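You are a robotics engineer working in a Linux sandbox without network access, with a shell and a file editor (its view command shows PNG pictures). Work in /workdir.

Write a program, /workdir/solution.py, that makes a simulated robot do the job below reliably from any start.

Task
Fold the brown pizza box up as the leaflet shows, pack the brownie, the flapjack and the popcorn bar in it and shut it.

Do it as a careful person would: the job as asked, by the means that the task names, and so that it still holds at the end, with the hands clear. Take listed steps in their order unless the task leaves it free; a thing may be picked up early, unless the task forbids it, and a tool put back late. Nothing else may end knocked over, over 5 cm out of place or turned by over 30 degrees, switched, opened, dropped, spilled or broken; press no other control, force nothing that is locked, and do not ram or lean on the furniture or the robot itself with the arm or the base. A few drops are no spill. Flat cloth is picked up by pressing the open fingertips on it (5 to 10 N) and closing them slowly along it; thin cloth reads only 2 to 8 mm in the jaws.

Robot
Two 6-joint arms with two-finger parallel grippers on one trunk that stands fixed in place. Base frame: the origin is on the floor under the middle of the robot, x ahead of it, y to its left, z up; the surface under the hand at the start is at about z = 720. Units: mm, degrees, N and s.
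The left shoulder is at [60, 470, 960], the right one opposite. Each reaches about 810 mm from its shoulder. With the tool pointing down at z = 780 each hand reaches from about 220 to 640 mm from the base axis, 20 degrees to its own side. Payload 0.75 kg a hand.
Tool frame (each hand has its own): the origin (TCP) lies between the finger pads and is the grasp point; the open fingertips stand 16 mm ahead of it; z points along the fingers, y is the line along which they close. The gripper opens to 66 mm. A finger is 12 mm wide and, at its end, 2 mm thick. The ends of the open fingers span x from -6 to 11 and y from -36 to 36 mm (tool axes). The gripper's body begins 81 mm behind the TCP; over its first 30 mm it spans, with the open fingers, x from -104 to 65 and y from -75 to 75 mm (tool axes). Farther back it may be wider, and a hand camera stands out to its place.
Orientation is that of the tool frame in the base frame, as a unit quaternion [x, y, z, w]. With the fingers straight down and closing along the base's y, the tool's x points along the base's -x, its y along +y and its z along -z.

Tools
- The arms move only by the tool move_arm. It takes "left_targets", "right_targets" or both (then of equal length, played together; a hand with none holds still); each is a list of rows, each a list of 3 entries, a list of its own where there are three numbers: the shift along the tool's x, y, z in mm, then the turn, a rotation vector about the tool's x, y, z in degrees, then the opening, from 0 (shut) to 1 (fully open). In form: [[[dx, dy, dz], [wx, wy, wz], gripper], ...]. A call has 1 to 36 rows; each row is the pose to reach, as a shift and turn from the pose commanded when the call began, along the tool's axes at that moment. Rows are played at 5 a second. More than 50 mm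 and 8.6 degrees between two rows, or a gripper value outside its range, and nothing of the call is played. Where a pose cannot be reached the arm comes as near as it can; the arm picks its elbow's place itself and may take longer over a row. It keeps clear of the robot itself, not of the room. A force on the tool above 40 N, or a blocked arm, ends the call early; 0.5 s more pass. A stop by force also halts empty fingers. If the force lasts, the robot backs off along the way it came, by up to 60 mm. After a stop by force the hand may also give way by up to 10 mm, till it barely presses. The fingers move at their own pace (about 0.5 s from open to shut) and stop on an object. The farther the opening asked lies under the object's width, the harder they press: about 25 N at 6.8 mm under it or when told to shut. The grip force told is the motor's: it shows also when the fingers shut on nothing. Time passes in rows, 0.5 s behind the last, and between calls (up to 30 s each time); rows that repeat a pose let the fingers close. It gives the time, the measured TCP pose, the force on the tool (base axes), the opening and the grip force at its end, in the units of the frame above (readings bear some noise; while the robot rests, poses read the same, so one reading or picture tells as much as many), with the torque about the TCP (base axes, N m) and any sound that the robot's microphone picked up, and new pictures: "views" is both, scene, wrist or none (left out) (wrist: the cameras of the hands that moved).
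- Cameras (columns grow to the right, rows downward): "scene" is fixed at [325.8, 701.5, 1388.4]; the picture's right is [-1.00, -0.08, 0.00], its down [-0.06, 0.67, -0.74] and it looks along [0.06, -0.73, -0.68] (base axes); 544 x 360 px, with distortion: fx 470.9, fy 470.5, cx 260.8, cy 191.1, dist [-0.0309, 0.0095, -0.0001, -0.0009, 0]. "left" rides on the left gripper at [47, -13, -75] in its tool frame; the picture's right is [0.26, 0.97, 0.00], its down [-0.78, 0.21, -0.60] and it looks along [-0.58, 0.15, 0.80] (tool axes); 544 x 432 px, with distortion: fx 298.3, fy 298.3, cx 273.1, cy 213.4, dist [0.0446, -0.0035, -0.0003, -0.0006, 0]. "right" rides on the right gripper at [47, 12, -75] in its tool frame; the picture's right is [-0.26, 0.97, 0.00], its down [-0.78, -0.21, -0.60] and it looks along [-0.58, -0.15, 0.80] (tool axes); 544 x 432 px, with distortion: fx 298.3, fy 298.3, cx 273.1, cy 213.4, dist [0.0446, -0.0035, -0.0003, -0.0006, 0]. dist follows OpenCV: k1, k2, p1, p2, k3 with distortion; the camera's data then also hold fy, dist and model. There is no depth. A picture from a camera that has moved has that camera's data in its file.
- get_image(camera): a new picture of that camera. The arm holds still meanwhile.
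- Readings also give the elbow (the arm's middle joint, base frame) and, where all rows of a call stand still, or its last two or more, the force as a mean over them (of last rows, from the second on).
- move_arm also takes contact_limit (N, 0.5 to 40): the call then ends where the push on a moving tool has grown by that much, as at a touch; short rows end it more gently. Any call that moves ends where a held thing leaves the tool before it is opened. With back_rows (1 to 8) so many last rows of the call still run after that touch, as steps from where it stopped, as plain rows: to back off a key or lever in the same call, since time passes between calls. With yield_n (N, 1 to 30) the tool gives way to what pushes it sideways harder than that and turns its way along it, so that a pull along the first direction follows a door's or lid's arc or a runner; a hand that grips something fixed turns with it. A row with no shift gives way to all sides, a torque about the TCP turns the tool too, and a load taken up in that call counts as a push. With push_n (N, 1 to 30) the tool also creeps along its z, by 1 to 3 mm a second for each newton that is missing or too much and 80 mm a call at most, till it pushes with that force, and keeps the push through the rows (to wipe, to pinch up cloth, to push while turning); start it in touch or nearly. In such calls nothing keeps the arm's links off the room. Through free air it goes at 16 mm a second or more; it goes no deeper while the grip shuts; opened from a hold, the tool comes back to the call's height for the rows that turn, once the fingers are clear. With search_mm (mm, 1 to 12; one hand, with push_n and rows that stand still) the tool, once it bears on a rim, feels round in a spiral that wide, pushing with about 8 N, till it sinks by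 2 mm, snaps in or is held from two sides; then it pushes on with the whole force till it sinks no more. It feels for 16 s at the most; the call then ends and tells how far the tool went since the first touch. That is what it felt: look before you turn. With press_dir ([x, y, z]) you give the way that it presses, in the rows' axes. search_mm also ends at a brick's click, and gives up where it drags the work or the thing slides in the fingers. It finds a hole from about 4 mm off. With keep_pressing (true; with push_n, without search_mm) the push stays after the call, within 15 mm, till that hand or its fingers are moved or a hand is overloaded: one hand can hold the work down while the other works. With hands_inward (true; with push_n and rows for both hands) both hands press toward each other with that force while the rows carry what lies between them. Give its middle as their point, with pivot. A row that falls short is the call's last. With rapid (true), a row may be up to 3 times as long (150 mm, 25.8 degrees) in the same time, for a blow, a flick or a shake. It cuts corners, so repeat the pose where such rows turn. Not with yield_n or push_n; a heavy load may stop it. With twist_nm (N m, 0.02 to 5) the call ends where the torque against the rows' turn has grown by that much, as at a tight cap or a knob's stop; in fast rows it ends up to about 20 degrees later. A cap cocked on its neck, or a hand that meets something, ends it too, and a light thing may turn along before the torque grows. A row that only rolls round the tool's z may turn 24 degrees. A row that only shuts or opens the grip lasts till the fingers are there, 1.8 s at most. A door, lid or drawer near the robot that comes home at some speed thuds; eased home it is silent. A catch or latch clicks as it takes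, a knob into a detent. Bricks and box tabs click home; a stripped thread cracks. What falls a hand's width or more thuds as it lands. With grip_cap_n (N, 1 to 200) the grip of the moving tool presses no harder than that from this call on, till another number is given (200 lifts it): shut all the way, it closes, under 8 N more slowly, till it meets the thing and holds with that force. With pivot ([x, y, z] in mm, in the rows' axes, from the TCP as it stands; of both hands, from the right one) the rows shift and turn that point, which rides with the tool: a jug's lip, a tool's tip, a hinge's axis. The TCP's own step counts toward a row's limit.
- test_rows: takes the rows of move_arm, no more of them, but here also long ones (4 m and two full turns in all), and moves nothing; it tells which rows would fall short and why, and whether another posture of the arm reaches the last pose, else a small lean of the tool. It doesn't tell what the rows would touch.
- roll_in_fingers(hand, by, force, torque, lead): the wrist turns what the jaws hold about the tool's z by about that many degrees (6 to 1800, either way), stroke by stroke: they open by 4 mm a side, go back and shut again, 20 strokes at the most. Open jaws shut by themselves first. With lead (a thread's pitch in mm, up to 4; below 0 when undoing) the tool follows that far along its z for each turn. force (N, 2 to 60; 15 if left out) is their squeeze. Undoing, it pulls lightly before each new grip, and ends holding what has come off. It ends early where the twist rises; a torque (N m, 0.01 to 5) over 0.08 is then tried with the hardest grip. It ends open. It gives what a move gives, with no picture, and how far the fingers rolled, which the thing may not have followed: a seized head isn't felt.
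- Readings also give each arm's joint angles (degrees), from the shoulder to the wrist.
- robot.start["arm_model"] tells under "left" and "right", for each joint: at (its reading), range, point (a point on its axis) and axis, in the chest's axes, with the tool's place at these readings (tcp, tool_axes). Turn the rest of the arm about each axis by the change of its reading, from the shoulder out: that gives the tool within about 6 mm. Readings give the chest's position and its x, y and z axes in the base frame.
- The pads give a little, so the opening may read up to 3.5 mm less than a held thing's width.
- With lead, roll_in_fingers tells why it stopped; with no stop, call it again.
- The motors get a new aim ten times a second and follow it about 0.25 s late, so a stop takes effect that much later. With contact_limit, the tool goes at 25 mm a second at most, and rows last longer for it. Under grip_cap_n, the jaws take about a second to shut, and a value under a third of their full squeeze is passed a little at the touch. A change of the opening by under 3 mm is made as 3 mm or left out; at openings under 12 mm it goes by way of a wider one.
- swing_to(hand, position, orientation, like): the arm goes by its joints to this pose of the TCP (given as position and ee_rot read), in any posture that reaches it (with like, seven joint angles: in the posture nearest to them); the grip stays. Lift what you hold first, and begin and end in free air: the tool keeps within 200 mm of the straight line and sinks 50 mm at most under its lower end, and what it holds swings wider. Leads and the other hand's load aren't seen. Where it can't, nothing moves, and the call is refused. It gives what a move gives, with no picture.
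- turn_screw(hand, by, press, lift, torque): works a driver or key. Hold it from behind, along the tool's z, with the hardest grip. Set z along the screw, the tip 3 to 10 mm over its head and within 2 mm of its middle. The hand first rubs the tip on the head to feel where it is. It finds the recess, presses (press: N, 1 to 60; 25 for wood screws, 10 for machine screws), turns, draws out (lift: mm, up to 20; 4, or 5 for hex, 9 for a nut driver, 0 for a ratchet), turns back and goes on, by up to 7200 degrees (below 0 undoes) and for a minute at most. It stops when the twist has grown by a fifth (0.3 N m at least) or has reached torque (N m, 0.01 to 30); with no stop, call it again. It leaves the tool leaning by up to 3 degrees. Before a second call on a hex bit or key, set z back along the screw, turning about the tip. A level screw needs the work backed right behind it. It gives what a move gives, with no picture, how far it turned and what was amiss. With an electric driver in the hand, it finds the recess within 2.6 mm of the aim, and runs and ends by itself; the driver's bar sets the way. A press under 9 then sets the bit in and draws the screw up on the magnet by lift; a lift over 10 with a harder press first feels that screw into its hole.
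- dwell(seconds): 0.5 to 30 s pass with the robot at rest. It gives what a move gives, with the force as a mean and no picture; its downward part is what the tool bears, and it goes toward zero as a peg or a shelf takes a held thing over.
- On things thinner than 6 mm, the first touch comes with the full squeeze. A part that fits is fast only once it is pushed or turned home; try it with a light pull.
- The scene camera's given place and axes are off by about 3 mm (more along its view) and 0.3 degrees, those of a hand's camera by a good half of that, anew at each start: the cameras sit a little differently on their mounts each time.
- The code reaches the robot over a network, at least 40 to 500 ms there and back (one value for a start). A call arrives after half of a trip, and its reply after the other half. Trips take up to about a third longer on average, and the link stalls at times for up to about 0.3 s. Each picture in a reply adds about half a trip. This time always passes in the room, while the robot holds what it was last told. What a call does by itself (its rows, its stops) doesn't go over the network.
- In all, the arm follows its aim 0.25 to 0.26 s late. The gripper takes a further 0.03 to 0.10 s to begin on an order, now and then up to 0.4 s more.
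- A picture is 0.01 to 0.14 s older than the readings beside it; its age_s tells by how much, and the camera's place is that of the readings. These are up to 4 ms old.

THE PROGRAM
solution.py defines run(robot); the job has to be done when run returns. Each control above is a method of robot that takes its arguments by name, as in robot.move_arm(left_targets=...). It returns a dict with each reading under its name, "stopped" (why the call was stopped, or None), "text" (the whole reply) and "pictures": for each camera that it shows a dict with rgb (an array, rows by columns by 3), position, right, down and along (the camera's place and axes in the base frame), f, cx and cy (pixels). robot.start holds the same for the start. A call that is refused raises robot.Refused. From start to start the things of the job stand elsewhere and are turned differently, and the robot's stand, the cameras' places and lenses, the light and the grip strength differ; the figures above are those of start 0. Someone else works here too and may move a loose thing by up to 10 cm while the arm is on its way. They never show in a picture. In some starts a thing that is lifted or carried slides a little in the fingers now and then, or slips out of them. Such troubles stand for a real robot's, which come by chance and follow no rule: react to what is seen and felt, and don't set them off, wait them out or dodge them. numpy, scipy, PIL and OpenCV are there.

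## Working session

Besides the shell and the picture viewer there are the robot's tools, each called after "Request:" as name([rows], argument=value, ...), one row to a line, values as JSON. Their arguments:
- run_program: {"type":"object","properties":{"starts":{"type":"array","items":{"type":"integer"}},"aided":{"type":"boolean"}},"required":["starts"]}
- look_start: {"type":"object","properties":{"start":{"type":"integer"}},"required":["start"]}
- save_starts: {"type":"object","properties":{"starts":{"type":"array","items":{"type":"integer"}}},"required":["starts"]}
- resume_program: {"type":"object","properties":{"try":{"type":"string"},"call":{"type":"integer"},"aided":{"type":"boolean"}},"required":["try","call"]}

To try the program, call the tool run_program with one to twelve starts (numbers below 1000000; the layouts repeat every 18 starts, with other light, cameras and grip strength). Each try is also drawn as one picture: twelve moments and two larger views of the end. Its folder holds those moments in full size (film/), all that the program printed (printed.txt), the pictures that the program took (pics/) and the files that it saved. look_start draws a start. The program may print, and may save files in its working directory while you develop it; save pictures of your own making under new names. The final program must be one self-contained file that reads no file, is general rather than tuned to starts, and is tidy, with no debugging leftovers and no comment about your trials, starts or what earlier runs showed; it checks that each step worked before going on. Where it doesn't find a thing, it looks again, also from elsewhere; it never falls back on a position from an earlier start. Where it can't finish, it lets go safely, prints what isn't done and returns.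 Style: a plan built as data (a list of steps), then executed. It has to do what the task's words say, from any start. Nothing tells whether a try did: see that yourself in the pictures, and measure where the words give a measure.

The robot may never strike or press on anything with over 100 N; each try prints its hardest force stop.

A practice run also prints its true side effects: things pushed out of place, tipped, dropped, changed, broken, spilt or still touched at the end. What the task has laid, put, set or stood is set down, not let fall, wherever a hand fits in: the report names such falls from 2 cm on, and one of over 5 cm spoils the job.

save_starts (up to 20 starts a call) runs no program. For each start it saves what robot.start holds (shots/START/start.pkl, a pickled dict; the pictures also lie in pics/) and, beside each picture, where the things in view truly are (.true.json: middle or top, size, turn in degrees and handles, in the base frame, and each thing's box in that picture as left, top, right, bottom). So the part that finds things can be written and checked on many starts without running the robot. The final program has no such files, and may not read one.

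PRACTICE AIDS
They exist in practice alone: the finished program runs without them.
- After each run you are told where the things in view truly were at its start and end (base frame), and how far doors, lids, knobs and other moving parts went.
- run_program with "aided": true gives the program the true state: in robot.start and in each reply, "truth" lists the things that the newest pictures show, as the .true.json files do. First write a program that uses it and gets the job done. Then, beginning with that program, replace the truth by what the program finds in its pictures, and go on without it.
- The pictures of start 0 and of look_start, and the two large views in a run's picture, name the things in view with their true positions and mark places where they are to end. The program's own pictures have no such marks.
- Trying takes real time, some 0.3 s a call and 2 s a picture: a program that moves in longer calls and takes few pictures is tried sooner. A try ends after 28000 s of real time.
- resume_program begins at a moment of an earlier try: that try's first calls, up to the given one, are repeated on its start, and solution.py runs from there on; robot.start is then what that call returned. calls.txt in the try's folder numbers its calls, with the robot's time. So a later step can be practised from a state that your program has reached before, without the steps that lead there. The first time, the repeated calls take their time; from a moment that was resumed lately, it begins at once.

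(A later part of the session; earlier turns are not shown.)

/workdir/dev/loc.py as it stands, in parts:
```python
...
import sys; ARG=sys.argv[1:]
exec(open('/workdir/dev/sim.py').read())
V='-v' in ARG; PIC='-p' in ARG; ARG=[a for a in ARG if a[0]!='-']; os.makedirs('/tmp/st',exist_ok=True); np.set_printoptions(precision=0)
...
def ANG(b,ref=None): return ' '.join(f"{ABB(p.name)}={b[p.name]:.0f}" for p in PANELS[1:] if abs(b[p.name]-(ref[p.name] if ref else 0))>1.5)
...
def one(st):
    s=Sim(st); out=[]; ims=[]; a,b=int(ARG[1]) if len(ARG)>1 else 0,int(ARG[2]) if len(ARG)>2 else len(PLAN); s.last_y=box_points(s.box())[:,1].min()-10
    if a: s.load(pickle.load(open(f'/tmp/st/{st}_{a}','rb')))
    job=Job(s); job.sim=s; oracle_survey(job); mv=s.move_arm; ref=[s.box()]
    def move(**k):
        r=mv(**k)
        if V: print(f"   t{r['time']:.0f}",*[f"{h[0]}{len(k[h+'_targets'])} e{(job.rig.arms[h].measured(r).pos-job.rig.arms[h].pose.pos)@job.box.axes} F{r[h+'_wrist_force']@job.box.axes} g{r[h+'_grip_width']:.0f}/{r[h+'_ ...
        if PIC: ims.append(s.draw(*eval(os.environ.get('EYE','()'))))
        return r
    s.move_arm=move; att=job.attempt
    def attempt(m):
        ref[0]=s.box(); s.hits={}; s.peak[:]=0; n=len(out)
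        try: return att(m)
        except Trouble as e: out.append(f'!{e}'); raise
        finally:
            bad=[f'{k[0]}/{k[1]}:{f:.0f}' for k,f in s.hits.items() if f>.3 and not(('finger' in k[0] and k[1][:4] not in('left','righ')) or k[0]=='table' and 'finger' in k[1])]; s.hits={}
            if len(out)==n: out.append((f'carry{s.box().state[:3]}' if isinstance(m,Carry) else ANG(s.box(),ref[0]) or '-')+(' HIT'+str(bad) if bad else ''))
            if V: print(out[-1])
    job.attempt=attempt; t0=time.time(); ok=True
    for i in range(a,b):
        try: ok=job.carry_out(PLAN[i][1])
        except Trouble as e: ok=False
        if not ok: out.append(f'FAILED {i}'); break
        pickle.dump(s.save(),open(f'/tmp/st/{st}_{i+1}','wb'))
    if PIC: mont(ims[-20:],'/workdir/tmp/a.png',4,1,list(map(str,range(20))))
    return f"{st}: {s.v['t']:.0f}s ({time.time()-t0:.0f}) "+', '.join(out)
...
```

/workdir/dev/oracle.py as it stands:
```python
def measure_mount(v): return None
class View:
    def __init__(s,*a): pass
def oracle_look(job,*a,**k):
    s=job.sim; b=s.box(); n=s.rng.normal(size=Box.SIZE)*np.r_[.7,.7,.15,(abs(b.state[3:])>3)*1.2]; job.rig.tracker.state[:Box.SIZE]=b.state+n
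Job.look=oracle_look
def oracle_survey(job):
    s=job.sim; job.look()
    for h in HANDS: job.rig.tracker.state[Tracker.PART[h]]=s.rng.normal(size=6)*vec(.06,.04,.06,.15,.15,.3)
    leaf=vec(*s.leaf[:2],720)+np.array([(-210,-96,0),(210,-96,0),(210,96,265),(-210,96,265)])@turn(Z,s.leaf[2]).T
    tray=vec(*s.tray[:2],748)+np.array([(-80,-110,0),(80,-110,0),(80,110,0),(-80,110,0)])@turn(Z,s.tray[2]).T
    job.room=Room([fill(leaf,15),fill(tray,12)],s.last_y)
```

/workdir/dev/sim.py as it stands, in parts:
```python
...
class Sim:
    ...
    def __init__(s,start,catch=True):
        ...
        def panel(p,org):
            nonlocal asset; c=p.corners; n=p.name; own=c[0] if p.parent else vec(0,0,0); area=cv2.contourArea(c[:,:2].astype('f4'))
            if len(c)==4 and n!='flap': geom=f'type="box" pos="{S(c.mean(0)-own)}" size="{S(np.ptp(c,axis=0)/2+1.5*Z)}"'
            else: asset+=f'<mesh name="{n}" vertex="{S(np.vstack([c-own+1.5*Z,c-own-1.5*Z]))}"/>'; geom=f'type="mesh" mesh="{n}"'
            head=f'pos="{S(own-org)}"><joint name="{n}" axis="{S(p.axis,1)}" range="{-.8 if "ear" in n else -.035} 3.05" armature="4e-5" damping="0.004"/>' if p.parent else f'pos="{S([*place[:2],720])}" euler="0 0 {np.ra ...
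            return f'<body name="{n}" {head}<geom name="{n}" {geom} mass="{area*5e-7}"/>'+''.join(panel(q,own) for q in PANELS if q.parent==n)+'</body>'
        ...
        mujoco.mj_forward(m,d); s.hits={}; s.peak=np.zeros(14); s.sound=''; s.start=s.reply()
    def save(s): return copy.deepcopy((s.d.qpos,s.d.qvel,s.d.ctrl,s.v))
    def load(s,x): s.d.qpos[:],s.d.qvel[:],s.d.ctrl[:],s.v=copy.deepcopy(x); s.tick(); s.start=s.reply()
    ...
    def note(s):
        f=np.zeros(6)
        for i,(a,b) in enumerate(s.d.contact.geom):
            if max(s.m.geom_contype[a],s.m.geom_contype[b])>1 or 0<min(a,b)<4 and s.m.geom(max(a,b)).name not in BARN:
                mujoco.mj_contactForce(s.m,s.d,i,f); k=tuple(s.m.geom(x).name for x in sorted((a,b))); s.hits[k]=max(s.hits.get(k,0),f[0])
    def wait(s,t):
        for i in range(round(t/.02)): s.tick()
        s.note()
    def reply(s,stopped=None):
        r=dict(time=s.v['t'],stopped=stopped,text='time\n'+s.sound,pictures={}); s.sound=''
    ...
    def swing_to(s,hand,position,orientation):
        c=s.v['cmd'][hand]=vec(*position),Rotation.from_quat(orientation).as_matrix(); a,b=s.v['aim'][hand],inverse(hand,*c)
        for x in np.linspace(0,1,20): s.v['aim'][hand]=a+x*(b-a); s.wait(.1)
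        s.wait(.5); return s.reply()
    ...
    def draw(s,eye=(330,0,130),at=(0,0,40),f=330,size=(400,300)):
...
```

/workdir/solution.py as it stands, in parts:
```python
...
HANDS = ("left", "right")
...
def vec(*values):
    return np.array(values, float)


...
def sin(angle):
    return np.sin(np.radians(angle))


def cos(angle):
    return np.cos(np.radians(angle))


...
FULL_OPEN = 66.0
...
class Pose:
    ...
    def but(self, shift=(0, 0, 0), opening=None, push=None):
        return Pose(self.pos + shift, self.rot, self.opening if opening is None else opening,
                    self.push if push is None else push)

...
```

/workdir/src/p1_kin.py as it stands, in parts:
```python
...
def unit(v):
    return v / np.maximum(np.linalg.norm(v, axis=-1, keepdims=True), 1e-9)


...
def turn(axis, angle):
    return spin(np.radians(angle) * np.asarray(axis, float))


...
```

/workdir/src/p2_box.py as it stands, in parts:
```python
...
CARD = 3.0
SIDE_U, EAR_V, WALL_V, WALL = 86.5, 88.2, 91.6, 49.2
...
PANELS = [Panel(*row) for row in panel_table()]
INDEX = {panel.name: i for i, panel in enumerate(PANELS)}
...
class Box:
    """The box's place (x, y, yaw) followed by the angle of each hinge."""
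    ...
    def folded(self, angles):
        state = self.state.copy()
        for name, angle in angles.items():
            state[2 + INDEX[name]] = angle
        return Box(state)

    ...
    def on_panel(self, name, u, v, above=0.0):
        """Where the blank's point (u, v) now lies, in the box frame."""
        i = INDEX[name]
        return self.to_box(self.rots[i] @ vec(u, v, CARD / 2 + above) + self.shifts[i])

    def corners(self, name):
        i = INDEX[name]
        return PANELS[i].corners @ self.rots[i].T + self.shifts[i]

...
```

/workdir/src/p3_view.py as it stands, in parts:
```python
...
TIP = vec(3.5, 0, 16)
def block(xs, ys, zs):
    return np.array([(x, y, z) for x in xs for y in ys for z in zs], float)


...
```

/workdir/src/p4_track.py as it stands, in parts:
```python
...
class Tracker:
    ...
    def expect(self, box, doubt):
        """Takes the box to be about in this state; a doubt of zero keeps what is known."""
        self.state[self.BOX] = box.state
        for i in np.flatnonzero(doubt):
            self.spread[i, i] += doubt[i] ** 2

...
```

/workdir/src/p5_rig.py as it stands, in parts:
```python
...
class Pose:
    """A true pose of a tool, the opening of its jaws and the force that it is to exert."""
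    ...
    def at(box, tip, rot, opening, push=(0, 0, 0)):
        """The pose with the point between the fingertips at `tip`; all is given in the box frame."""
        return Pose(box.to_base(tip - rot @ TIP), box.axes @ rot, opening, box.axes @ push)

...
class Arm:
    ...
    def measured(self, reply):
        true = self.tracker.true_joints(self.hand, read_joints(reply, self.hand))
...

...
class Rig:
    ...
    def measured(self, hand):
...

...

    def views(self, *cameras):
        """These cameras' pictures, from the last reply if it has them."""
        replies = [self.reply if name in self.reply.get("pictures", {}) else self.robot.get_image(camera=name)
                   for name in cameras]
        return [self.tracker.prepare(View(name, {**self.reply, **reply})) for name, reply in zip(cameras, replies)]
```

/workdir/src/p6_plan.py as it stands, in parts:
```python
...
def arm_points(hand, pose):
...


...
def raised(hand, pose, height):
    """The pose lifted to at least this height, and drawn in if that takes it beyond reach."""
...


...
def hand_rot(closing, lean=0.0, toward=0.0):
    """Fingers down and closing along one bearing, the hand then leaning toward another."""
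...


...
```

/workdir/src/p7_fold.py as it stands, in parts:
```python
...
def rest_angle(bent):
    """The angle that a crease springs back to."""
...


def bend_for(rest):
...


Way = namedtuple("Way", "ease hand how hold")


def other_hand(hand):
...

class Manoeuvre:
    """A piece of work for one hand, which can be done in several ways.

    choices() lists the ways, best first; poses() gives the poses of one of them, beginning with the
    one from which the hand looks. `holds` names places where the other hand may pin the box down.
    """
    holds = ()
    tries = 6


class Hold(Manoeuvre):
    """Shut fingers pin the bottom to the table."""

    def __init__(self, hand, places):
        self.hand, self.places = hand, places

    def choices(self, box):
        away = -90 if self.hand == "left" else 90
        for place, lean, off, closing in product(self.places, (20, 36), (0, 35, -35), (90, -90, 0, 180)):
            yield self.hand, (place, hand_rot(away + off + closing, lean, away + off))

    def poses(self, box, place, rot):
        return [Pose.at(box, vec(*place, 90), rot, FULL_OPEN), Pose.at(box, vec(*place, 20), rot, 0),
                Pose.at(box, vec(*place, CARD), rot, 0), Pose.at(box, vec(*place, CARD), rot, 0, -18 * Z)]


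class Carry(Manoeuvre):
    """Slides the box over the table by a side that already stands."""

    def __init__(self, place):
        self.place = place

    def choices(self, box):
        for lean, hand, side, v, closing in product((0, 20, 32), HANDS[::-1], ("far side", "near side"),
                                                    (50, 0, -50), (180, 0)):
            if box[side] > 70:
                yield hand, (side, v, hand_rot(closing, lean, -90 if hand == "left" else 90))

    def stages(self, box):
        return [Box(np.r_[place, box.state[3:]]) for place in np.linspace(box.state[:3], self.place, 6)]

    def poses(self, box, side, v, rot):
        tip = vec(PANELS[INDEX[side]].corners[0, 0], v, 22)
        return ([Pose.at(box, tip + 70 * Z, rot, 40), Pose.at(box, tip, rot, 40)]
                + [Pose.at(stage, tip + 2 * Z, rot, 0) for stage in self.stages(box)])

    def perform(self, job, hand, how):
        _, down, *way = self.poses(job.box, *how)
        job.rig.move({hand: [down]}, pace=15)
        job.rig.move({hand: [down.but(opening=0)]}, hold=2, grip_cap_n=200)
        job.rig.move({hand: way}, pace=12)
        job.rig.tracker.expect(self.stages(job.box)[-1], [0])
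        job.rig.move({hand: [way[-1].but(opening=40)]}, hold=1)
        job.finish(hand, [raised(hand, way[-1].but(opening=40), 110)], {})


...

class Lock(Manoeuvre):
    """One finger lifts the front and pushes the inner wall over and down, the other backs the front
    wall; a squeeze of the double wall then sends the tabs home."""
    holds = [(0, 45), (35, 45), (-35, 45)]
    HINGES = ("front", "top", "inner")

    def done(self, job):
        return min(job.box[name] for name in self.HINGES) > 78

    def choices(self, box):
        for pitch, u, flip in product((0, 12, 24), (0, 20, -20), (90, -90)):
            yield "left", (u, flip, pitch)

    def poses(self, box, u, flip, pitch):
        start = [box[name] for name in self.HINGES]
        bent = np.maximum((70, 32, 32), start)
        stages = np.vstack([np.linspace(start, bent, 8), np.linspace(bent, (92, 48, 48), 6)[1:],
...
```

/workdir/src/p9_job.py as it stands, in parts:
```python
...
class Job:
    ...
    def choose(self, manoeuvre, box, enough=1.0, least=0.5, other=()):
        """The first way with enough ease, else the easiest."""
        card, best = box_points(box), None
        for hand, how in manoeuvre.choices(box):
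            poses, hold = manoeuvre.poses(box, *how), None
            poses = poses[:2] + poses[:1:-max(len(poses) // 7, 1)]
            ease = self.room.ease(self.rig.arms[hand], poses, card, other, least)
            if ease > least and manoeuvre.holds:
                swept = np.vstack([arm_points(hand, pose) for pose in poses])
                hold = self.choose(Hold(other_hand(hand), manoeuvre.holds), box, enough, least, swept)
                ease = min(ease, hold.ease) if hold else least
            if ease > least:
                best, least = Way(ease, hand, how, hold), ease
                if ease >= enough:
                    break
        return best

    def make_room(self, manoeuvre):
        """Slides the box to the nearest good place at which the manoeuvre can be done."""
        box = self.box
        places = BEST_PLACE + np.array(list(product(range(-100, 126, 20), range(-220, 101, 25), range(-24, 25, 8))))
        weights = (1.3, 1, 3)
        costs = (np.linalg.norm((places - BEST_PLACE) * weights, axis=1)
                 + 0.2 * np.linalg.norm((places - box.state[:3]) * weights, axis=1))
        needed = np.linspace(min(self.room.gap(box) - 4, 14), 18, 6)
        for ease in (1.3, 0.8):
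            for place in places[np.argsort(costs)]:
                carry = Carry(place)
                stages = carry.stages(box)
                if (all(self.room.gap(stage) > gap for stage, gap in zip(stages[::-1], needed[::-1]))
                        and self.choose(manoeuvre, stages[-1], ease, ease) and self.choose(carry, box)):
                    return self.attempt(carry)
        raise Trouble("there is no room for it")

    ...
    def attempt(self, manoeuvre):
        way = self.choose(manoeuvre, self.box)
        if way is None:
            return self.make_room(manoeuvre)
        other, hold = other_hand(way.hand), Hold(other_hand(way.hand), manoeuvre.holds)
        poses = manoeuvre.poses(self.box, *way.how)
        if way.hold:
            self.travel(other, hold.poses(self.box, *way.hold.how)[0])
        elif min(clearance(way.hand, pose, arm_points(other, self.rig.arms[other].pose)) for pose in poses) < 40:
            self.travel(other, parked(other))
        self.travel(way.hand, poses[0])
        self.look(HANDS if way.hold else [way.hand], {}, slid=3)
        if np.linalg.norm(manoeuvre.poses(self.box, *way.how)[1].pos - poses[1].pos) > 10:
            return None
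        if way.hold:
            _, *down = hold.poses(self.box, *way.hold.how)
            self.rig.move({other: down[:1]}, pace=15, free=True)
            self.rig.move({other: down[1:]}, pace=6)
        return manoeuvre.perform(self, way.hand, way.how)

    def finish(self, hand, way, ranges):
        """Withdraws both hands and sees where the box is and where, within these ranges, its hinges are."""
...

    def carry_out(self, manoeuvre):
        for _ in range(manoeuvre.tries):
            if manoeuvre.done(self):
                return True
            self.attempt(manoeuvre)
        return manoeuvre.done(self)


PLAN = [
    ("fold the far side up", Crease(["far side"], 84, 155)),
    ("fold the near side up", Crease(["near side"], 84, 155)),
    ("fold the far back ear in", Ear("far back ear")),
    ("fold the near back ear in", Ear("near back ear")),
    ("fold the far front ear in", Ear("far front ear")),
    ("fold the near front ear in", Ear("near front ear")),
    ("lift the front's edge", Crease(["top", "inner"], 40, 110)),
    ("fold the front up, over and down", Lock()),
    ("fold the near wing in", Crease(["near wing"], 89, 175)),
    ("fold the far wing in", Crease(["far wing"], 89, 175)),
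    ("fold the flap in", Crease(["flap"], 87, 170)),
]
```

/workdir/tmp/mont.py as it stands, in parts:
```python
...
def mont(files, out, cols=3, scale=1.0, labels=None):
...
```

```bash
cd /workdir
python3 - <<'E'
s=open('/workdir/src/p7_fold.py').read()
a=s.index('class Carry'); b=s.index('class Lock')
new='''class Drag(Manoeuvre):
    """Both open fingertips press on the bottom and slide the box over the table."""
    PRESS = 13.0

    def __init__(self, place):
        self.place = place

    def choices(self, box):
        for lean, hand, v, off, closing in product((0, 22), HANDS[::-1], (0, 40, -40), (0, 35, -35), (90, -90)):
            yield hand, (v, hand_rot(OWN_SIDE[hand] + off + closing, lean, OWN_SIDE[hand] + off))

    def stages(self, box):
        """The box turns only while it slides, so a short way is lengthened by rubbing to and fro."""
        shift, angle = np.linalg.norm(self.place[:2] - box.state[:2]), abs(self.place[2] - box.yaw)
        places = np.linspace(box.state[:3], self.place, int(max(shift / 25, angle / 3)) + 2)
        if shift < 4 * angle:
            places[1:-1, :2] += 8 * np.outer((-1) ** np.arange(len(places) - 2), box.axes[:2, 1])
        return [Box(np.r_[place, box.state[3:]]) for place in places]

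    def poses(self, box, v, rot):
        return ([Pose.at(box, vec(0, v, 90), rot, FULL_OPEN)]
                + [Pose.at(stage, vec(0, v, CARD), rot, FULL_OPEN) for stage in self.stages(box)])

    def perform(self, job, hand, how):
        _, *way = self.poses(job.box, *how)
        job.rig.move({hand: [way[0].but(12 * Z)]}, pace=15, free=True)
        job.rig.move({hand: [way[0], way[0].but(push=-self.PRESS * Z)]}, pace=6, hold=1)
        job.rig.move({hand: [b.but(push=self.PRESS * (0.4 * unit(b.pos - a.pos) - Z)) for a, b in zip(way, way[1:])]},
                     pace=10)
        job.rig.tracker.expect(self.stages(job.box)[-1], [0])
        job.finish(hand, [way[-1].but(push=-self.PRESS * Z), way[-1], raised(hand, way[-1], 150)], {})


class Crease(Manoeuvre):
    """One fingertip pins the card behind a crease. The hand rolls about it and closes, so that the
    other finger takes the panel's edge up and over. Each stroke leaves the panel standing higher."""
    tries = 14
    TILT, ROLL, PRESS = 1.8, 35.0, 20.0

    def __init__(self, hinges, wanted, most_bend):
        self.hinges, self.wanted, self.most_bend = hinges, wanted, most_bend
        panels = [PANELS[INDEX[name]] for name in hinges]
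        self.out = -panels[0].outward[-1]
        reach = panels[-1].corners @ self.out
        self.width = reach.max() - np.mean([panel.corners[0] @ self.out for panel in panels])
        self.middle = panels[-1].corners[reach > reach.max() - 1].mean(0) - self.width * self.out + CARD / 2 * Z

    def angle(self, box):
        return sum(box[name] for name in self.hinges)

    def done(self, job):
        return self.angle(job.box) >= self.wanted

    def stroke(self, start):
        """How far behind the crease the pin stands, and the panel's angle, the roll and the opening in turn."""
        start = start if start > 4 else 0
        behind = FULL_OPEN - 3.5 - self.width * (cos(start) + 0.03 * sin(start))
        behind, roll, stages = min(behind, self.width + 6), -self.TILT, []
        for angle in start + np.r_[0, 1.3, 2.6, 5, 9, np.arange(15, self.most_bend - start + 3, 6)]:
            edge = vec(behind, -CARD / 2) + turn(Z, angle)[:2, :2] @ (self.width, -CARD / 2)
            if not stages:
                depth = edge @ (-sin(roll), cos(roll))
            elif angle - roll > 55 and depth > 12:
                depth -= 0.5 * (angle - stages[-1][0])
            sticking = np.degrees(np.arctan2(edge[1], edge[0]) - np.arcsin(min(depth / np.linalg.norm(edge), 1)))
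            roll = min(max(sticking, roll), self.ROLL)
            opening = edge @ (cos(roll), sin(roll)) - 0.1 * edge @ (-sin(roll), cos(roll))
            if angle - roll > 84:
                opening = (behind * sin(angle) + CARD / 2 * (1 + cos(angle))) / sin(angle - roll)
            stages.append((angle, roll, opening))
            if roll == self.ROLL and angle - roll < 48:
                break
        return behind, stages

    def choices(self, box):
        for along, hand, flip in product((0, 20, -20, 40, -40), HANDS[::-1], (1, -1)):
            if len(self.hinges) == 1 or abs(along) <= 20:
                yield hand, (along, flip)

    def pose(self, box, how, behind, roll, opening, press=0.0):
        along, flip = how
        sideways = np.cross(Z, self.out)
        rot = turn(sideways, -roll) @ np.column_stack([flip * sideways, flip * self.out, -Z])
        pin = self.middle + along * sideways - behind * self.out - Z
        return Pose.at(box, pin + opening / 2 * flip * rot[:, 1], rot, opening, -press * Z)

    def poses(self, box, *how):
        behind, stages = self.stroke(self.angle(box))
        down = self.pose(box, how, behind, -self.TILT, FULL_OPEN)
        return ([down.but(Z * (35 + self.width * sin(min(self.angle(box), 90)))), down]
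                + [self.pose(box, how, behind, roll, opening) for _, roll, opening in stages[3:]])

    def perform(self, job, hand, how):
        box, rig, start = job.box, job.rig, self.angle(job.box)
        behind, stages = self.stroke(start)
        down = self.pose(box, how, behind, -self.TILT, FULL_OPEN)
        way = [self.pose(box, how, behind, roll, opening, self.PRESS) for _, roll, opening in stages]
        rolled = 1 + int(np.argmax([roll for _, roll, _ in stages]))
        way = [pose.but(opening=0 if k < rolled and start < 50 else pose.opening - 4) for k, pose in enumerate(way)]
        rig.move({hand: [down.but(12 * Z)]}, pace=15, free=True)
        rig.move({hand: [down, down.but(push=way[0].push)]}, pace=6, hold=1)
        rig.move({hand: [down.but(opening=way[0].opening, push=way[0].push)] * 4 + way[1:3]}, grip_cap_n=6)
        if start < 15:
            rig.move({hand: way[3:7]}, pace=8, grip_cap_n=11)
        rig.move({hand: way[7 if start < 15 else 3:rolled]}, pace=8, grip_cap_n=8)
        if rig.measured(hand).opening < min(stages[rolled - 1][2] - 25, 2):
            job.finish(hand, [rig.arms[hand].pose.but(push=(0, 0, 0)), down.but(80 * Z, opening=0), down.but(85 * Z)],
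                       self.expected(start, rest_angle(stages[rolled - 1][0])))
            return
        if way[rolled:]:
            rig.move({hand: way[rolled:]}, pace=8, hold=20 if start > 70 else 4, grip_cap_n=12)
        rest = rest_angle(stages[-1][0])
        back = [self.pose(box, how, behind, roll, min(opening + 6, FULL_OPEN), self.PRESS / 2)
                for angle, roll, opening in stages[::-2] if angle > rest - 8]
        loose = back[-1].but(push=(0, 0, 0))
        up = loose.but(Z * (25 + self.width * sin(rest)))
        job.finish(hand, back + [loose, up, up.but(25 * Z, opening=FULL_OPEN)], self.expected(start, rest))

    def expected(self, start, rest):
        count = len(self.hinges)
        return {name: ((start - 6) / count, (max(start, rest) + 12) / count) for name in self.hinges}


class Sweep(Manoeuvre):
    """A finger takes a panel round its crease, well past the angle that it is to keep."""

    def __init__(self, name, wanted):
        self.name, self.wanted = name, wanted
        self.signs = np.sign(PANELS[INDEX[name]].corners[0, :2])

    def done(self, job):
        return job.box[self.name] >= self.wanted

    def perform(self, job, hand, how):
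        start = job.box[self.name]
        above, *way = self.poses(job.box, *how)
        job.rig.move({hand: [above.but(opening=way[0].opening)] * 2 + way[:1]}, pace=15, free=True)
        job.rig.move({hand: way}, pace=8, hold=25 if start > 65 else 5)
        back = [pose.but(push=(0, 0, 0)) for pose in way[:-9:-1]]
        up = raised(hand, back[-1], 90)
        job.finish(hand, back + [up, raised(hand, up.but(opening=FULL_OPEN), 130)], {self.name: (start - 6, 105)})


class Side(Sweep):
    """The outer finger of the open hand lifts a side by its raised edge and pulls it over."""

    def holds(self, hand):
        return [(-u * self.signs[0], v * sin(OWN_SIDE[hand]), CARD) for u, v in ((20, 25), (40, 45), (20, 65))]

    def choices(self, box):
        for tilt, hand, lean, v, closing in product((10, 0), HANDS[::-1], (10, 25), (25, 50, 0), (180, 0)):
            rot = turn(Y, tilt * self.signs[0]) @ hand_rot(closing, lean, OWN_SIDE[hand])
            yield hand, (v * sin(OWN_SIDE[hand]), rot)

    def poses(self, box, v, rot):
        out, start, poses = self.signs[0] * X, box[self.name], []
        finger = FULL_OPEN / 2 * rot[:, 1] * np.sign(rot[:, 1] @ out)
        for angle in np.linspace(start, 150, 15):
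            along, inward = cos(angle) * out + sin(angle) * Z, cos(angle) * Z - sin(angle) * out
            edge = SIDE_U * out + vec(0, v, CARD / 2) + WALL * along - CARD / 2 * inward
            depth = np.interp(angle, (50, 90), (np.clip(WALL * sin(start) - 3 - 0.1 * (angle - start), 5, 15), 15))
            tip = edge - depth * (cos(max(angle, 76)) * out + sin(max(angle, 76)) * Z)
            force = np.interp(angle - start, (0, 15), (0, np.interp(angle, (50, 90, 125, 150), (4, 5, 8, 17))))
            poses.append(Pose.at(box, tip - finger, rot, FULL_OPEN, force * inward - 2 * (angle < 50) * along))
        before = poses[0].but(7 * box.axes @ out, push=(0, 0, 0))
        return [before.but(55 * Z), before] + poses


class Ear(Sweep):
    """Shut fingers sweep an ear round until it nearly touches its side."""

    def holds(self, hand):
        return [(*self.signs * place, CARD) for place in ((-20, -30), (-40, -50), (20, -50), (-40, 0))]

    def choices(self, box):
        hand = "left" if self.signs[1] < 0 else "right"
        for lean, off, closing in product((8, 20, 30), (0, 40, -40), (90, -90, 0, 180)):
            yield hand, (hand_rot(OWN_SIDE[hand] + off + closing, lean, OWN_SIDE[hand] + off),)

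    def poses(self, box, rot):
        section = (block((-11, 13), (-12, 12), [-6]) - TIP) @ rot.T
        poses = []
        for angle in np.linspace(box[self.name] - 16, bend_for(84), 14):
            stage = box.folded({self.name: angle})
            rim, face = (stage.on_panel(self.name, *self.signs * (134, EAR_V + 30), above) for above in (0, 1))
            inward = face - rim
            tip = rim + 22 * rot[:, 2]
            tip -= inward * (max((section @ inward).max(), 4) + (tip - rim) @ inward + CARD / 2)
            poses.append(Pose.at(box, tip, rot, 0, inward * 1.5 * bool(poses)))
        return [poses[0].but(60 * Z, opening=FULL_OPEN)] + poses


'''
s=s[:a]+new+s[b:]
s=s.replace('''    one from which the hand looks. `holds` names places where the other hand may pin the box down.
    """
    holds = ()
    tries = 6
''','''    one from which the hand looks.
    """
    tries = 6

    def holds(self, hand):
        """The places where this other hand may pin the box down meanwhile, if it has to."""
        return []
''')
s=s.replace('''        away = -90 if self.hand == "left" else 90
        for place, lean, off, closing in product(self.places, (20, 36), (0, 35, -35), (90, -90, 0, 180)):
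            yield self.hand, (place, hand_rot(away + off + closing, lean, away + off))

    def poses(self, box, place, rot):
        return [Pose.at(box, vec(*place, 90), rot, FULL_OPEN), Pose.at(box, vec(*place, 20), rot, 0),
                Pose.at(box, vec(*place, CARD), rot, 0), Pose.at(box, vec(*place, CARD), rot, 0, -18 * Z)]
''','''        away = OWN_SIDE[self.hand]
        for place, lean, off, closing in product(self.places, (20, 34), (0, 35, -35), (90, -90, 0, 180)):
            yield self.hand, (vec(*place), hand_rot(away + off + closing, lean, away + off))

    def poses(self, box, place, rot):
        down = Pose.at(box, place, rot, 0)
        return [down.but((95 - place[2]) * Z, opening=FULL_OPEN), down.but(17 * Z), down, down.but(push=-18 * Z)]
''')
s=s.replace('''    holds = [(0, 45), (35, 45), (-35, 45)]
    HINGES = ("front", "top", "inner")
''','''    HINGES = ("front", "top", "inner")

    def holds(self, hand):
        return [(u, 45, CARD) for u in (0, 35, -35)]
''')
s=s.replace('Way = namedtuple("Way", "ease hand how hold")','Way = namedtuple("Way", "ease hand how hold")\nOWN_SIDE = {"left": -90, "right": 90}')
open('/workdir/src/p7_fold.py','w').write(s)
s=open('/workdir/src/p9_job.py').read()
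s=s.replace('''            if ease > least and manoeuvre.holds:
                swept = np.vstack([arm_points(hand, pose) for pose in poses])
                hold = self.choose(Hold(other_hand(hand), manoeuvre.holds), box, enough, least, swept)''','''            holding = Hold(other_hand(hand), manoeuvre)
            if ease > least and holding.places:
                swept = np.vstack([arm_points(hand, pose) for pose in poses])
                hold = self.choose(holding, box, enough, least, swept)''')
s=s.replace('Hold(other_hand(way.hand), manoeuvre.holds)','Hold(other_hand(way.hand), manoeuvre)')
s=s.replace('''        needed = np.linspace(min(self.room.gap(box) - 4, 14), 18, 6)
''','''        gap = min(self.room.gap(box) - 4, 10)
''')
s=s.replace('''                carry = Carry(place)
                stages = carry.stages(box)
                if (all(self.room.gap(stage) > gap for stage, gap in zip(stages[::-1], needed[::-1]))
                        and self.choose(manoeuvre, stages[-1], ease, ease) and self.choose(carry, box)):
                    return self.attempt(carry)''','''                drag, there = Drag(place), Box(np.r_[place, box.state[3:]])
                if (self.room.gap(there) > 18 and self.choose(manoeuvre, there, ease, ease)
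                        and all(self.room.gap(stage) > gap for stage in drag.stages(box)) and self.choose(drag, box)):
                    return self.attempt(drag)''')
a=s.index('PLAN = [')
s=s[:a]+'''PLAN = [
    ("lift the far side's edge", Crease(["far side"], 12, 70)),
    ("fold the far side up", Side("far side", 78)),
    ("lift the near side's edge", Crease(["near side"], 12, 70)),
    ("fold the near side up", Side("near side", 78)),
    ("fold the far back ear in", Ear("far back ear", 74)),
    ("fold the near back ear in", Ear("near back ear", 74)),
    ("fold the far front ear in", Ear("far front ear", 74)),
    ("fold the near front ear in", Ear("near front ear", 74)),
    ("lift the front's edge", Crease(["top", "inner"], 12, 70)),
    ("fold the front up, over and down", Lock()),
    ("fold the near wing in", Crease(["near wing"], 89, 170)),
    ("fold the far wing in", Crease(["far wing"], 89, 170)),
    ("fold the flap in", Crease(["flap"], 89, 170)),
]
'''
open('/workdir/src/p9_job.py','w').write(s)
s=open('/workdir/src/p7_fold.py').read()
s=s.replace('''    def __init__(self, hand, places):
        self.hand, self.places = hand, places''','''    def __init__(self, hand, manoeuvre):
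        self.hand, self.places = hand, manoeuvre.holds(hand)''')
open('/workdir/src/p7_fold.py','w').write(s)
E
sed -i "s/f'carry{/f'drag{/; s/isinstance(m,Carry)/isinstance(m,Drag)/" dev/loc.py
export OMP_NUM_THREADS=1; time python3 dev/loc.py 0,9 2>&1 | tail -30
```

```text
0: 187s (29) FS=16, FS=66, FS=68, -, -, -, -, FAILED 1
9: 104s (13) FS=20, FS=63, -, !a move was cut short (force), FAILED 1
real	0m30.323s
user	0m42.530s
sys	0m0.175s
```

```bash
cd /workdir && export OMP_NUM_THREADS=1; EYE="((-60,-420,90),(-60,0,50),620)" python3 dev/loc.py 9 1 2 -v -p 2>&1 | tail -30
```

```text
FS=65
   t62 l3 e[ 0. -0. -2.] F[ 7. -9.  7.] g66/0 [ 372. -158.  167.]   
   t63 r3 e[ 2. -4.  3.] F[-0. -1.  9.] g66/0 [ 372. -158.  167.]   
   t65 l6 e[-2. -1.  0.] F[ 8. -9.  8.] g0/17 [ 372. -158.  167.]   
   t67 l7 e[-2. -1.  2.] F[  9. -12.  30.] g0/18 [ 372. -158.  167.]   
   t69 r6 e[ 1. -2.  1.] F[-1. -1.  9.] g66/0 [ 372. -158.  167.]   
   t77 r36 e[-16.   2.   5.] F[-13.   1.  30.] g66/2 [ 372. -159.  166.] FS=120 FFE=-7 FBE=-7  
   t79 r5 e[-17.   2.   5.] F[-13.   0.  29.] g66/2 [ 372. -159.  166.] FS=120 FFE=-6 FBE=-7  
   t83 r17 e[-4.  6. -4.] F[ -0.   1. -10.] g66/0 [ 366. -161.  164.] FS=68  
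   t86 l11 e[-1. -0.  2.] F[ 0.  1. -5.] g66/0 [ 366. -161.  164.] FS=68  
FS=68
   t88 l3 e[ 0. -0. -2.] F[ 8. -8.  7.] g66/0 [ 366. -161.  164.]   
   t89 r4 e[ 4. -3.  1.] F[ 7.  8. 11.] g66/0 [ 366. -161.  164.]   
   t91 l6 e[-0. -0.  0.] F[ 8. -9.  8.] g0/17 [ 366. -161.  164.]   
   t93 l7 e[-0. -0.  2.] F[ 10. -11.  29.] g0/18 [ 366. -161.  164.]   
   t95 r6 e[ 0. -3.  2.] F[-0. -1.  9.] g66/0 [ 366. -161.  164.]   
   t103 r36 e[-17.   2.   5.] F[-12.   1.  31.] g66/2 [ 366. -162.  163.] FS=121 FFE=-8 FBE=-8  
   t105 r5 e[-17.   2.   5.] F[-13.   1.  30.] g66/2 [ 366. -162.  163.] FS=121 FFE=-7 FBE=-8  
   t109 r17 e[-4.  5. -3.] F[ -0.   0. -10.] g66/0 [ 361. -164.  161.] FS=69  
   t112 l11 e[-0. -0.  2.] F[ 0.  1. -5.] g66/0 [ 361. -164.  161.] FS=69  
FS=69
   t120 l36 e[ 0.  0. -1.] F[ 9. -5.  7.] g66/0 [ 361. -164.  161.]   
   t126 l22 e[ 1.  0. -2.] F[  9. -10.   8.] g66/0 [ 361. -164.  161.]   
   t127 r4 e[ 4. -3.  1.] F[ 7.  9. 11.] g66/0 [ 361. -164.  161.]   
   t129 l6 e[ 0.  0. -0.] F[ 10. -11.  10.] g0/17 [ 361. -164.  161.]   
   t131 l7 e[-1.  1.  4.] F[ 13. -14.  33.] g0/17 [ 361. -164.  161.]   
   t133 r6 e[-11.  -3.   8.] F[-1.  2. 18.] g66/1 [ 361. -164.  161.] FS=52  
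   t137 r36 e[-39.  -4.  30.] F[-1.  0.  2.] g66/0 [ 361. -164.  161.] FS=80 force 
!a move was cut short (force)
9: 137s (19) FS=65, FS=68, FS=69, !a move was cut short (force), FAILED 1
```

View /workdir/tmp/a.png

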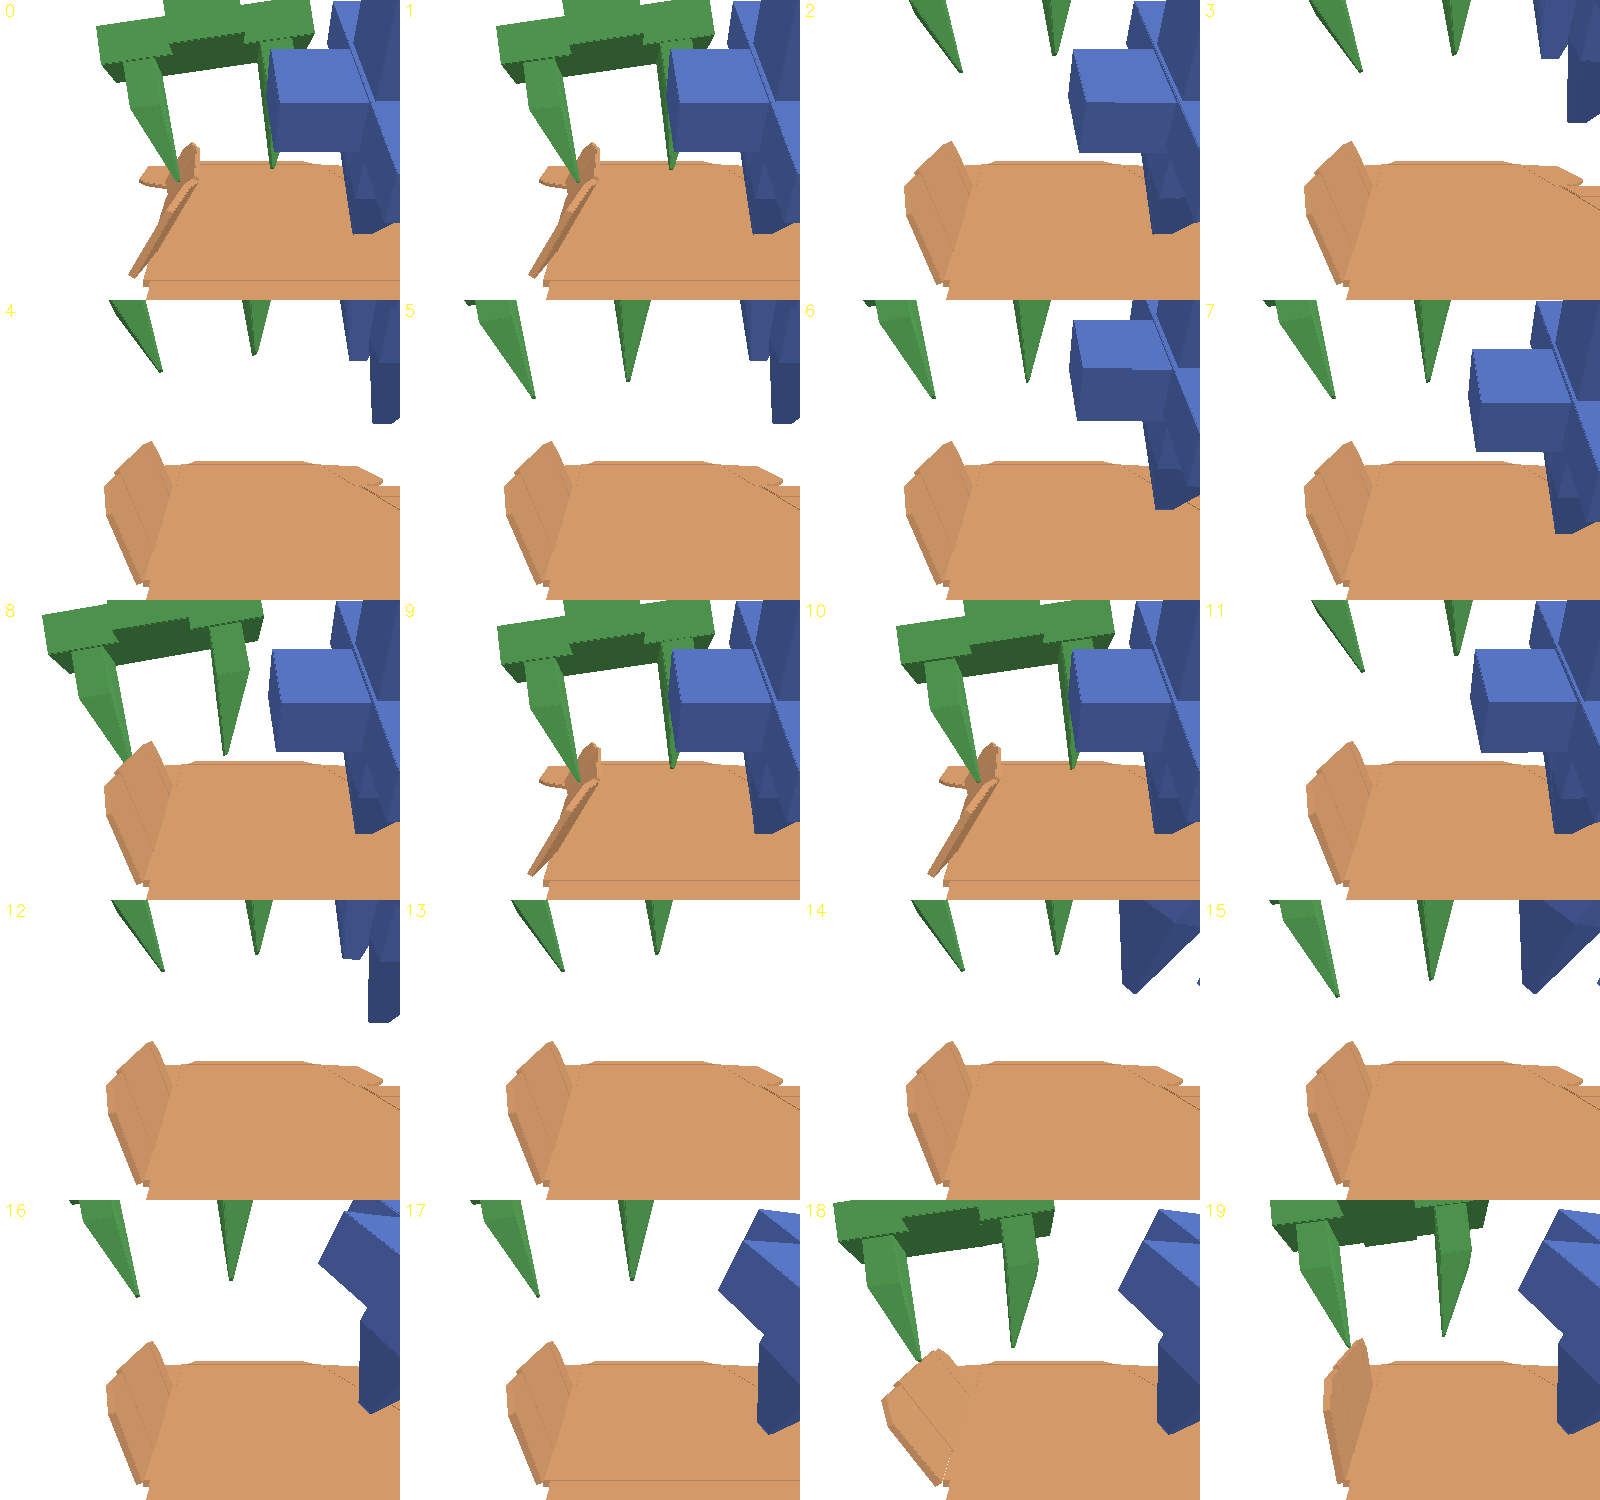

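```bash
cd /workdir && export OMP_NUM_THREADS=1; python3 - <<'E'
s=open('/workdir/dev/sim.py').read()
s=s.replace("nonlocal asset; c=p.corners; n=p.name;","nonlocal asset; c=np.where(np.isclose(abs(p.corners),88.8),np.sign(p.corners)*89.9,p.corners); n=p.name;")
open('/workdir/dev/sim.py','w').write(s)
s=open('/workdir/src/p7_fold.py').read()
s=s.replace("poses[0].but(7 * box.axes @ out, push=(0, 0, 0))","poses[0].but(14 * box.axes @ out, push=(0, 0, 0))")
open('/workdir/src/p7_fold.py','w').write(s)
s=open('/workdir/dev/loc.py').read()
s=s.replace("mont(ims[-20:],","mont(eval('ims['+os.environ.get('SEL','-12:')+']'),")
open('/workdir/dev/loc.py','w').write(s)
E
time python3 dev/loc.py 0,9 1 2>&1 | tail -30
```

```text
0: 184s (20) FS=75, FS=78, FS=79, drag[389. -84. 186.], NS=20, !a move was cut short (force), FAILED 3
9: 133s (11) FS=75, FS=78, FS=79, !a move was cut short (force), FAILED 2
real	0m20.705s
user	0m31.081s
sys	0m0.109s
```

```bash
cd /workdir && export OMP_NUM_THREADS=1; python3 dev/loc.py 9 2 3 -v 2>&1 | tail -8; python3 dev/loc.py 0 3 4 -v 2>&1 | tail -12
```

```text
   t129 r2 e[-2. -2.  4.] F[-1. -1. 10.] g66/0 [ 371. -160.  166.]   
   t131 r9 e[-1. -0.  2.] F[ 0.  5. 33.] g66/0 [ 371. -160.  166.]   
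   t133 r6 e[-1. -0.  2.] F[ 3. 10. 36.] g62/6 [ 371. -160.  166.] NS=3  
   t135 r6 e[-1. -0.  2.] F[ 2. 11. 36.] g61/11 [ 371. -160.  166.] NS=22  
   t138 r9 e[ -8.   2. -10.] F[-1.  5. 13.] g11/0 [ 365. -159.  166.] NS=18  
   t142 r18 e[ 7. -1. -2.] F[  1.   1. -10.] g66/0 [ 370. -158.  166.] NS=18  
NS=18
9: 142s (3) NS=18
   t171 l31 e[-2. -2. 15.] F[  7. -15.  10.] g66/0 [390. -83. 186.]   
   t172 r5 e[-5. -7. 15.] F[ -6.  -9. -11.] g66/0 [390. -83. 186.]   
   t174 l6 e[-0. -0.  3.] F[  7. -15.  12.] g0/17 [390. -83. 186.]   
   t177 l7 e[-0. -0.  2.] F[  7. -14.  30.] g0/17 [390. -84. 186.]   
   t179 r6 e[-0. -1.  3.] F[ 4.  4. 12.] g66/0 [390. -84. 186.]   
   t184 r25 e[ 5. -0.  7.] F[2. 1. 5.] g66/1 [390. -84. 186.] NS=135 NFE=-5 NBE=-5 force 
!a move was cut short (force)
0: 184s (2) !a move was cut short (force), FAILED 3
```

```bash
cd /workdir && export OMP_NUM_THREADS=1; python3 - <<'E'
s=open('/workdir/src/p7_fold.py').read()
s=s.replace("np.linspace(start, 150, 15)","np.linspace(start, 144, 15)")
s=s.replace("""            force = np.interp(angle - start, (0, 15), (0, np.interp(angle, (50, 90, 125, 150), (4, 5, 8, 17))))
            poses.append(Pose.at(box, tip - finger, rot, FULL_OPEN, force * inward - 2 * (angle < 50) * along))
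""","""            push = np.interp(angle - start, (0, 15, 90), (0, 4, 7)) * inward - 2 * (angle < 50) * along
            poses.append(Pose.at(box, tip - finger, rot, FULL_OPEN, push - np.interp(angle, (125, 144), (0, 12)) * Z))
""")
open('/workdir/src/p7_fold.py','w').write(s)
s=open('/workdir/src/p9_job.py').read()
s=s.replace('''    def carry_out(self, manoeuvre):
        for _ in range(manoeuvre.tries):
            if manoeuvre.done(self):
                return True
            self.attempt(manoeuvre)
''','''    def let_go(self):
        """Stops pressing, frees what the jaws hold and lifts both hands clear."""
        for hand, arm in sorted(self.rig.arms.items(), key=lambda item: item[1].pose.push.any()):
            width = self.rig.measured(hand).opening
            loose = arm.pose.but(opening=min(width + 10 * (width > 1), FULL_OPEN), push=(0, 0, 0))
            up = raised(hand, loose, 130)
            self.rig.move({hand: [loose] * 3 + [up, up.but(opening=FULL_OPEN)]}, pace=12, grip_cap_n=200)
            self.rig.settle(hand)

    def carry_out(self, manoeuvre):
        for _ in range(manoeuvre.tries):
            if manoeuvre.done(self):
                return True
            try:
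                self.attempt(manoeuvre)
            except Trouble:
                self.let_go()
                self.look(HANDS, {}, slid=30)
''')
open('/workdir/src/p9_job.py','w').write(s)
s=open('/workdir/src/p5_rig.py').read()
s=s.replace('''    def views(self, *cameras):''','''    def settle(self, hand):
        """Rows count from the last command, so this gives the arm one that is known exactly."""
        pos, rot = self.arms[hand].command
        self.reply = self.robot.swing_to(hand=hand, position=pos.tolist(),
                                         orientation=Rotation.from_matrix(rot).as_quat().tolist())

    def views(self, *cameras):''')
open('/workdir/src/p5_rig.py','w').write(s)
E
time python3 dev/loc.py 0,9 1 2>&1 | tail -30
```

```text
0: 630s (74) FS=73, FS=75, FS=77, -, -, drag[391. -84. 184.], NS=20, NS=76, !a move was cut short (force), !a move was cut short (force), NS=79, FBE=67, FBE=77, NBE=76, FFE=80, NFE=78, drag[356. -54. 187.], inner=5, inner=12, !a move was cut short (force), !a move was cut short (force), !a move was cut short (force), FAILED 9
9: 353s (36) FS=64, FS=70, FS=74, FS=76, -, -, NS=19, !a move was cut short (force), !a move was cut short (force), !a move was cut short (force), !a move was cut short (force), !a move was cut short (force), !a move was cut short (force), FAILED 3
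real	1m15.197s
user	1m50.135s
sys	0m0.161s
```

```bash
cd /workdir && export OMP_NUM_THREADS=1; python3 - <<'E'
s=open('/workdir/dev/sim.py').read()
s=s.replace("""            s.note()
            if max(""","""            s.note(); s.each(i,T)
            if max(""").replace("    def save(s):","    def each(s,i,T): pass\n    def save(s):")
open('/workdir/dev/sim.py','w').write(s)
s=open('/workdir/dev/loc.py').read()
s=s.replace("    s.move_arm=move;","""    def each(i,T):
        if s.hits and i%int(os.environ['EACH'])==0:
            print(f'      [{len(ims)}]',i,ANG(s.box(),ref[0]),*[f"F{s.force(h)@job.box.axes} g{s.d.qpos[8*HANDS.index(h)+6]*2000:.0f}" for h in T],s.box().state[:3])
            if PIC: ims.append(s.draw(*eval(os.environ.get('EYE','()'))))
    if 'EACH' in os.environ: s.each=each
    if 'TRIES' in os.environ:
        for _,m in PLAN: m.tries=int(os.environ['TRIES'])
    s.move_arm=move;""")
open('/workdir/dev/loc.py','w').write(s)
E
TRIES=1 EACH=4 SEL=-16: EYE="((420,-100,90),(0,-100,60),600)" python3 dev/loc.py 0 9 10 -v -p 2>&1 | tail -32
```

```text
   t570 r30 e[3. 0. 7.] F[ 9. 10. 11.] g66/0 [354. -62. 188.]   
   t573 l14 e[-4.  7. 15.] F[ -6.  13. -15.] g66/0 [354. -62. 188.]   
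   t575 r6 e[ 2. -1.  1.] F[ 8.  9. 12.] g0/17 [354. -62. 188.]   
      [3] 4  F[11. 12. 26.] g-2 [355. -62. 188.]
   t577 r7 e[ 1. -2.  4.] F[11. 12. 38.] g0/17 [355. -62. 188.]   
      [5] 0  F[-2.  5. -2.] g39 [355. -62. 188.]
      [6] 4  F[ 4. -6. 12.] g14 [355. -62. 188.]
   t580 l8 e[-2.  3. 12.] F[ 11. -20.  32.] g14/1 [355. -62. 188.]   
      [8] 0  F[ 17. -32.  48.] g14 [355. -62. 188.]
   t581 l36 e[  -2. -128.  -45.] F[ 1. -1.  2.] g14/0 [355. -62. 188.]  force 
!a move was cut short (force)
      [10] 0 inner=15 F[ 1. -3. 13.] g21 [355. -62. 188.]
      [11] 4  F[ -8.  14. -14.] g24 [355. -62. 188.]
      [12] 8  F[ -5.   9. -14.] g24 [355. -62. 188.]
      [13] 12  F[ -0.   0. -10.] g24 [355. -62. 188.]
   t584 l14 e[  1.  -2. -15.] F[ -1.   1. -11.] g66/0 [355. -62. 188.]   
      [15] 0  F[10. 11. 34.] g-2 [355. -62. 188.]
      [16] 4  F[10. 11. 20.] g-2 [355. -62. 188.]
      [17] 8  F[ -8.  -8. -11.] g-2 [355. -62. 188.]
      [18] 12  F[-6. -6. -9.] g-2 [355. -62. 188.]
      [19] 16  F[ 0.  0. -7.] g20 [355. -62. 188.]
   t591 r17 e[-1.  1.  1.] F[-0. -0. -8.] g66/0 [355. -62. 188.]   
0: 594s (6) !a move was cut short (force), FAILED 9
```

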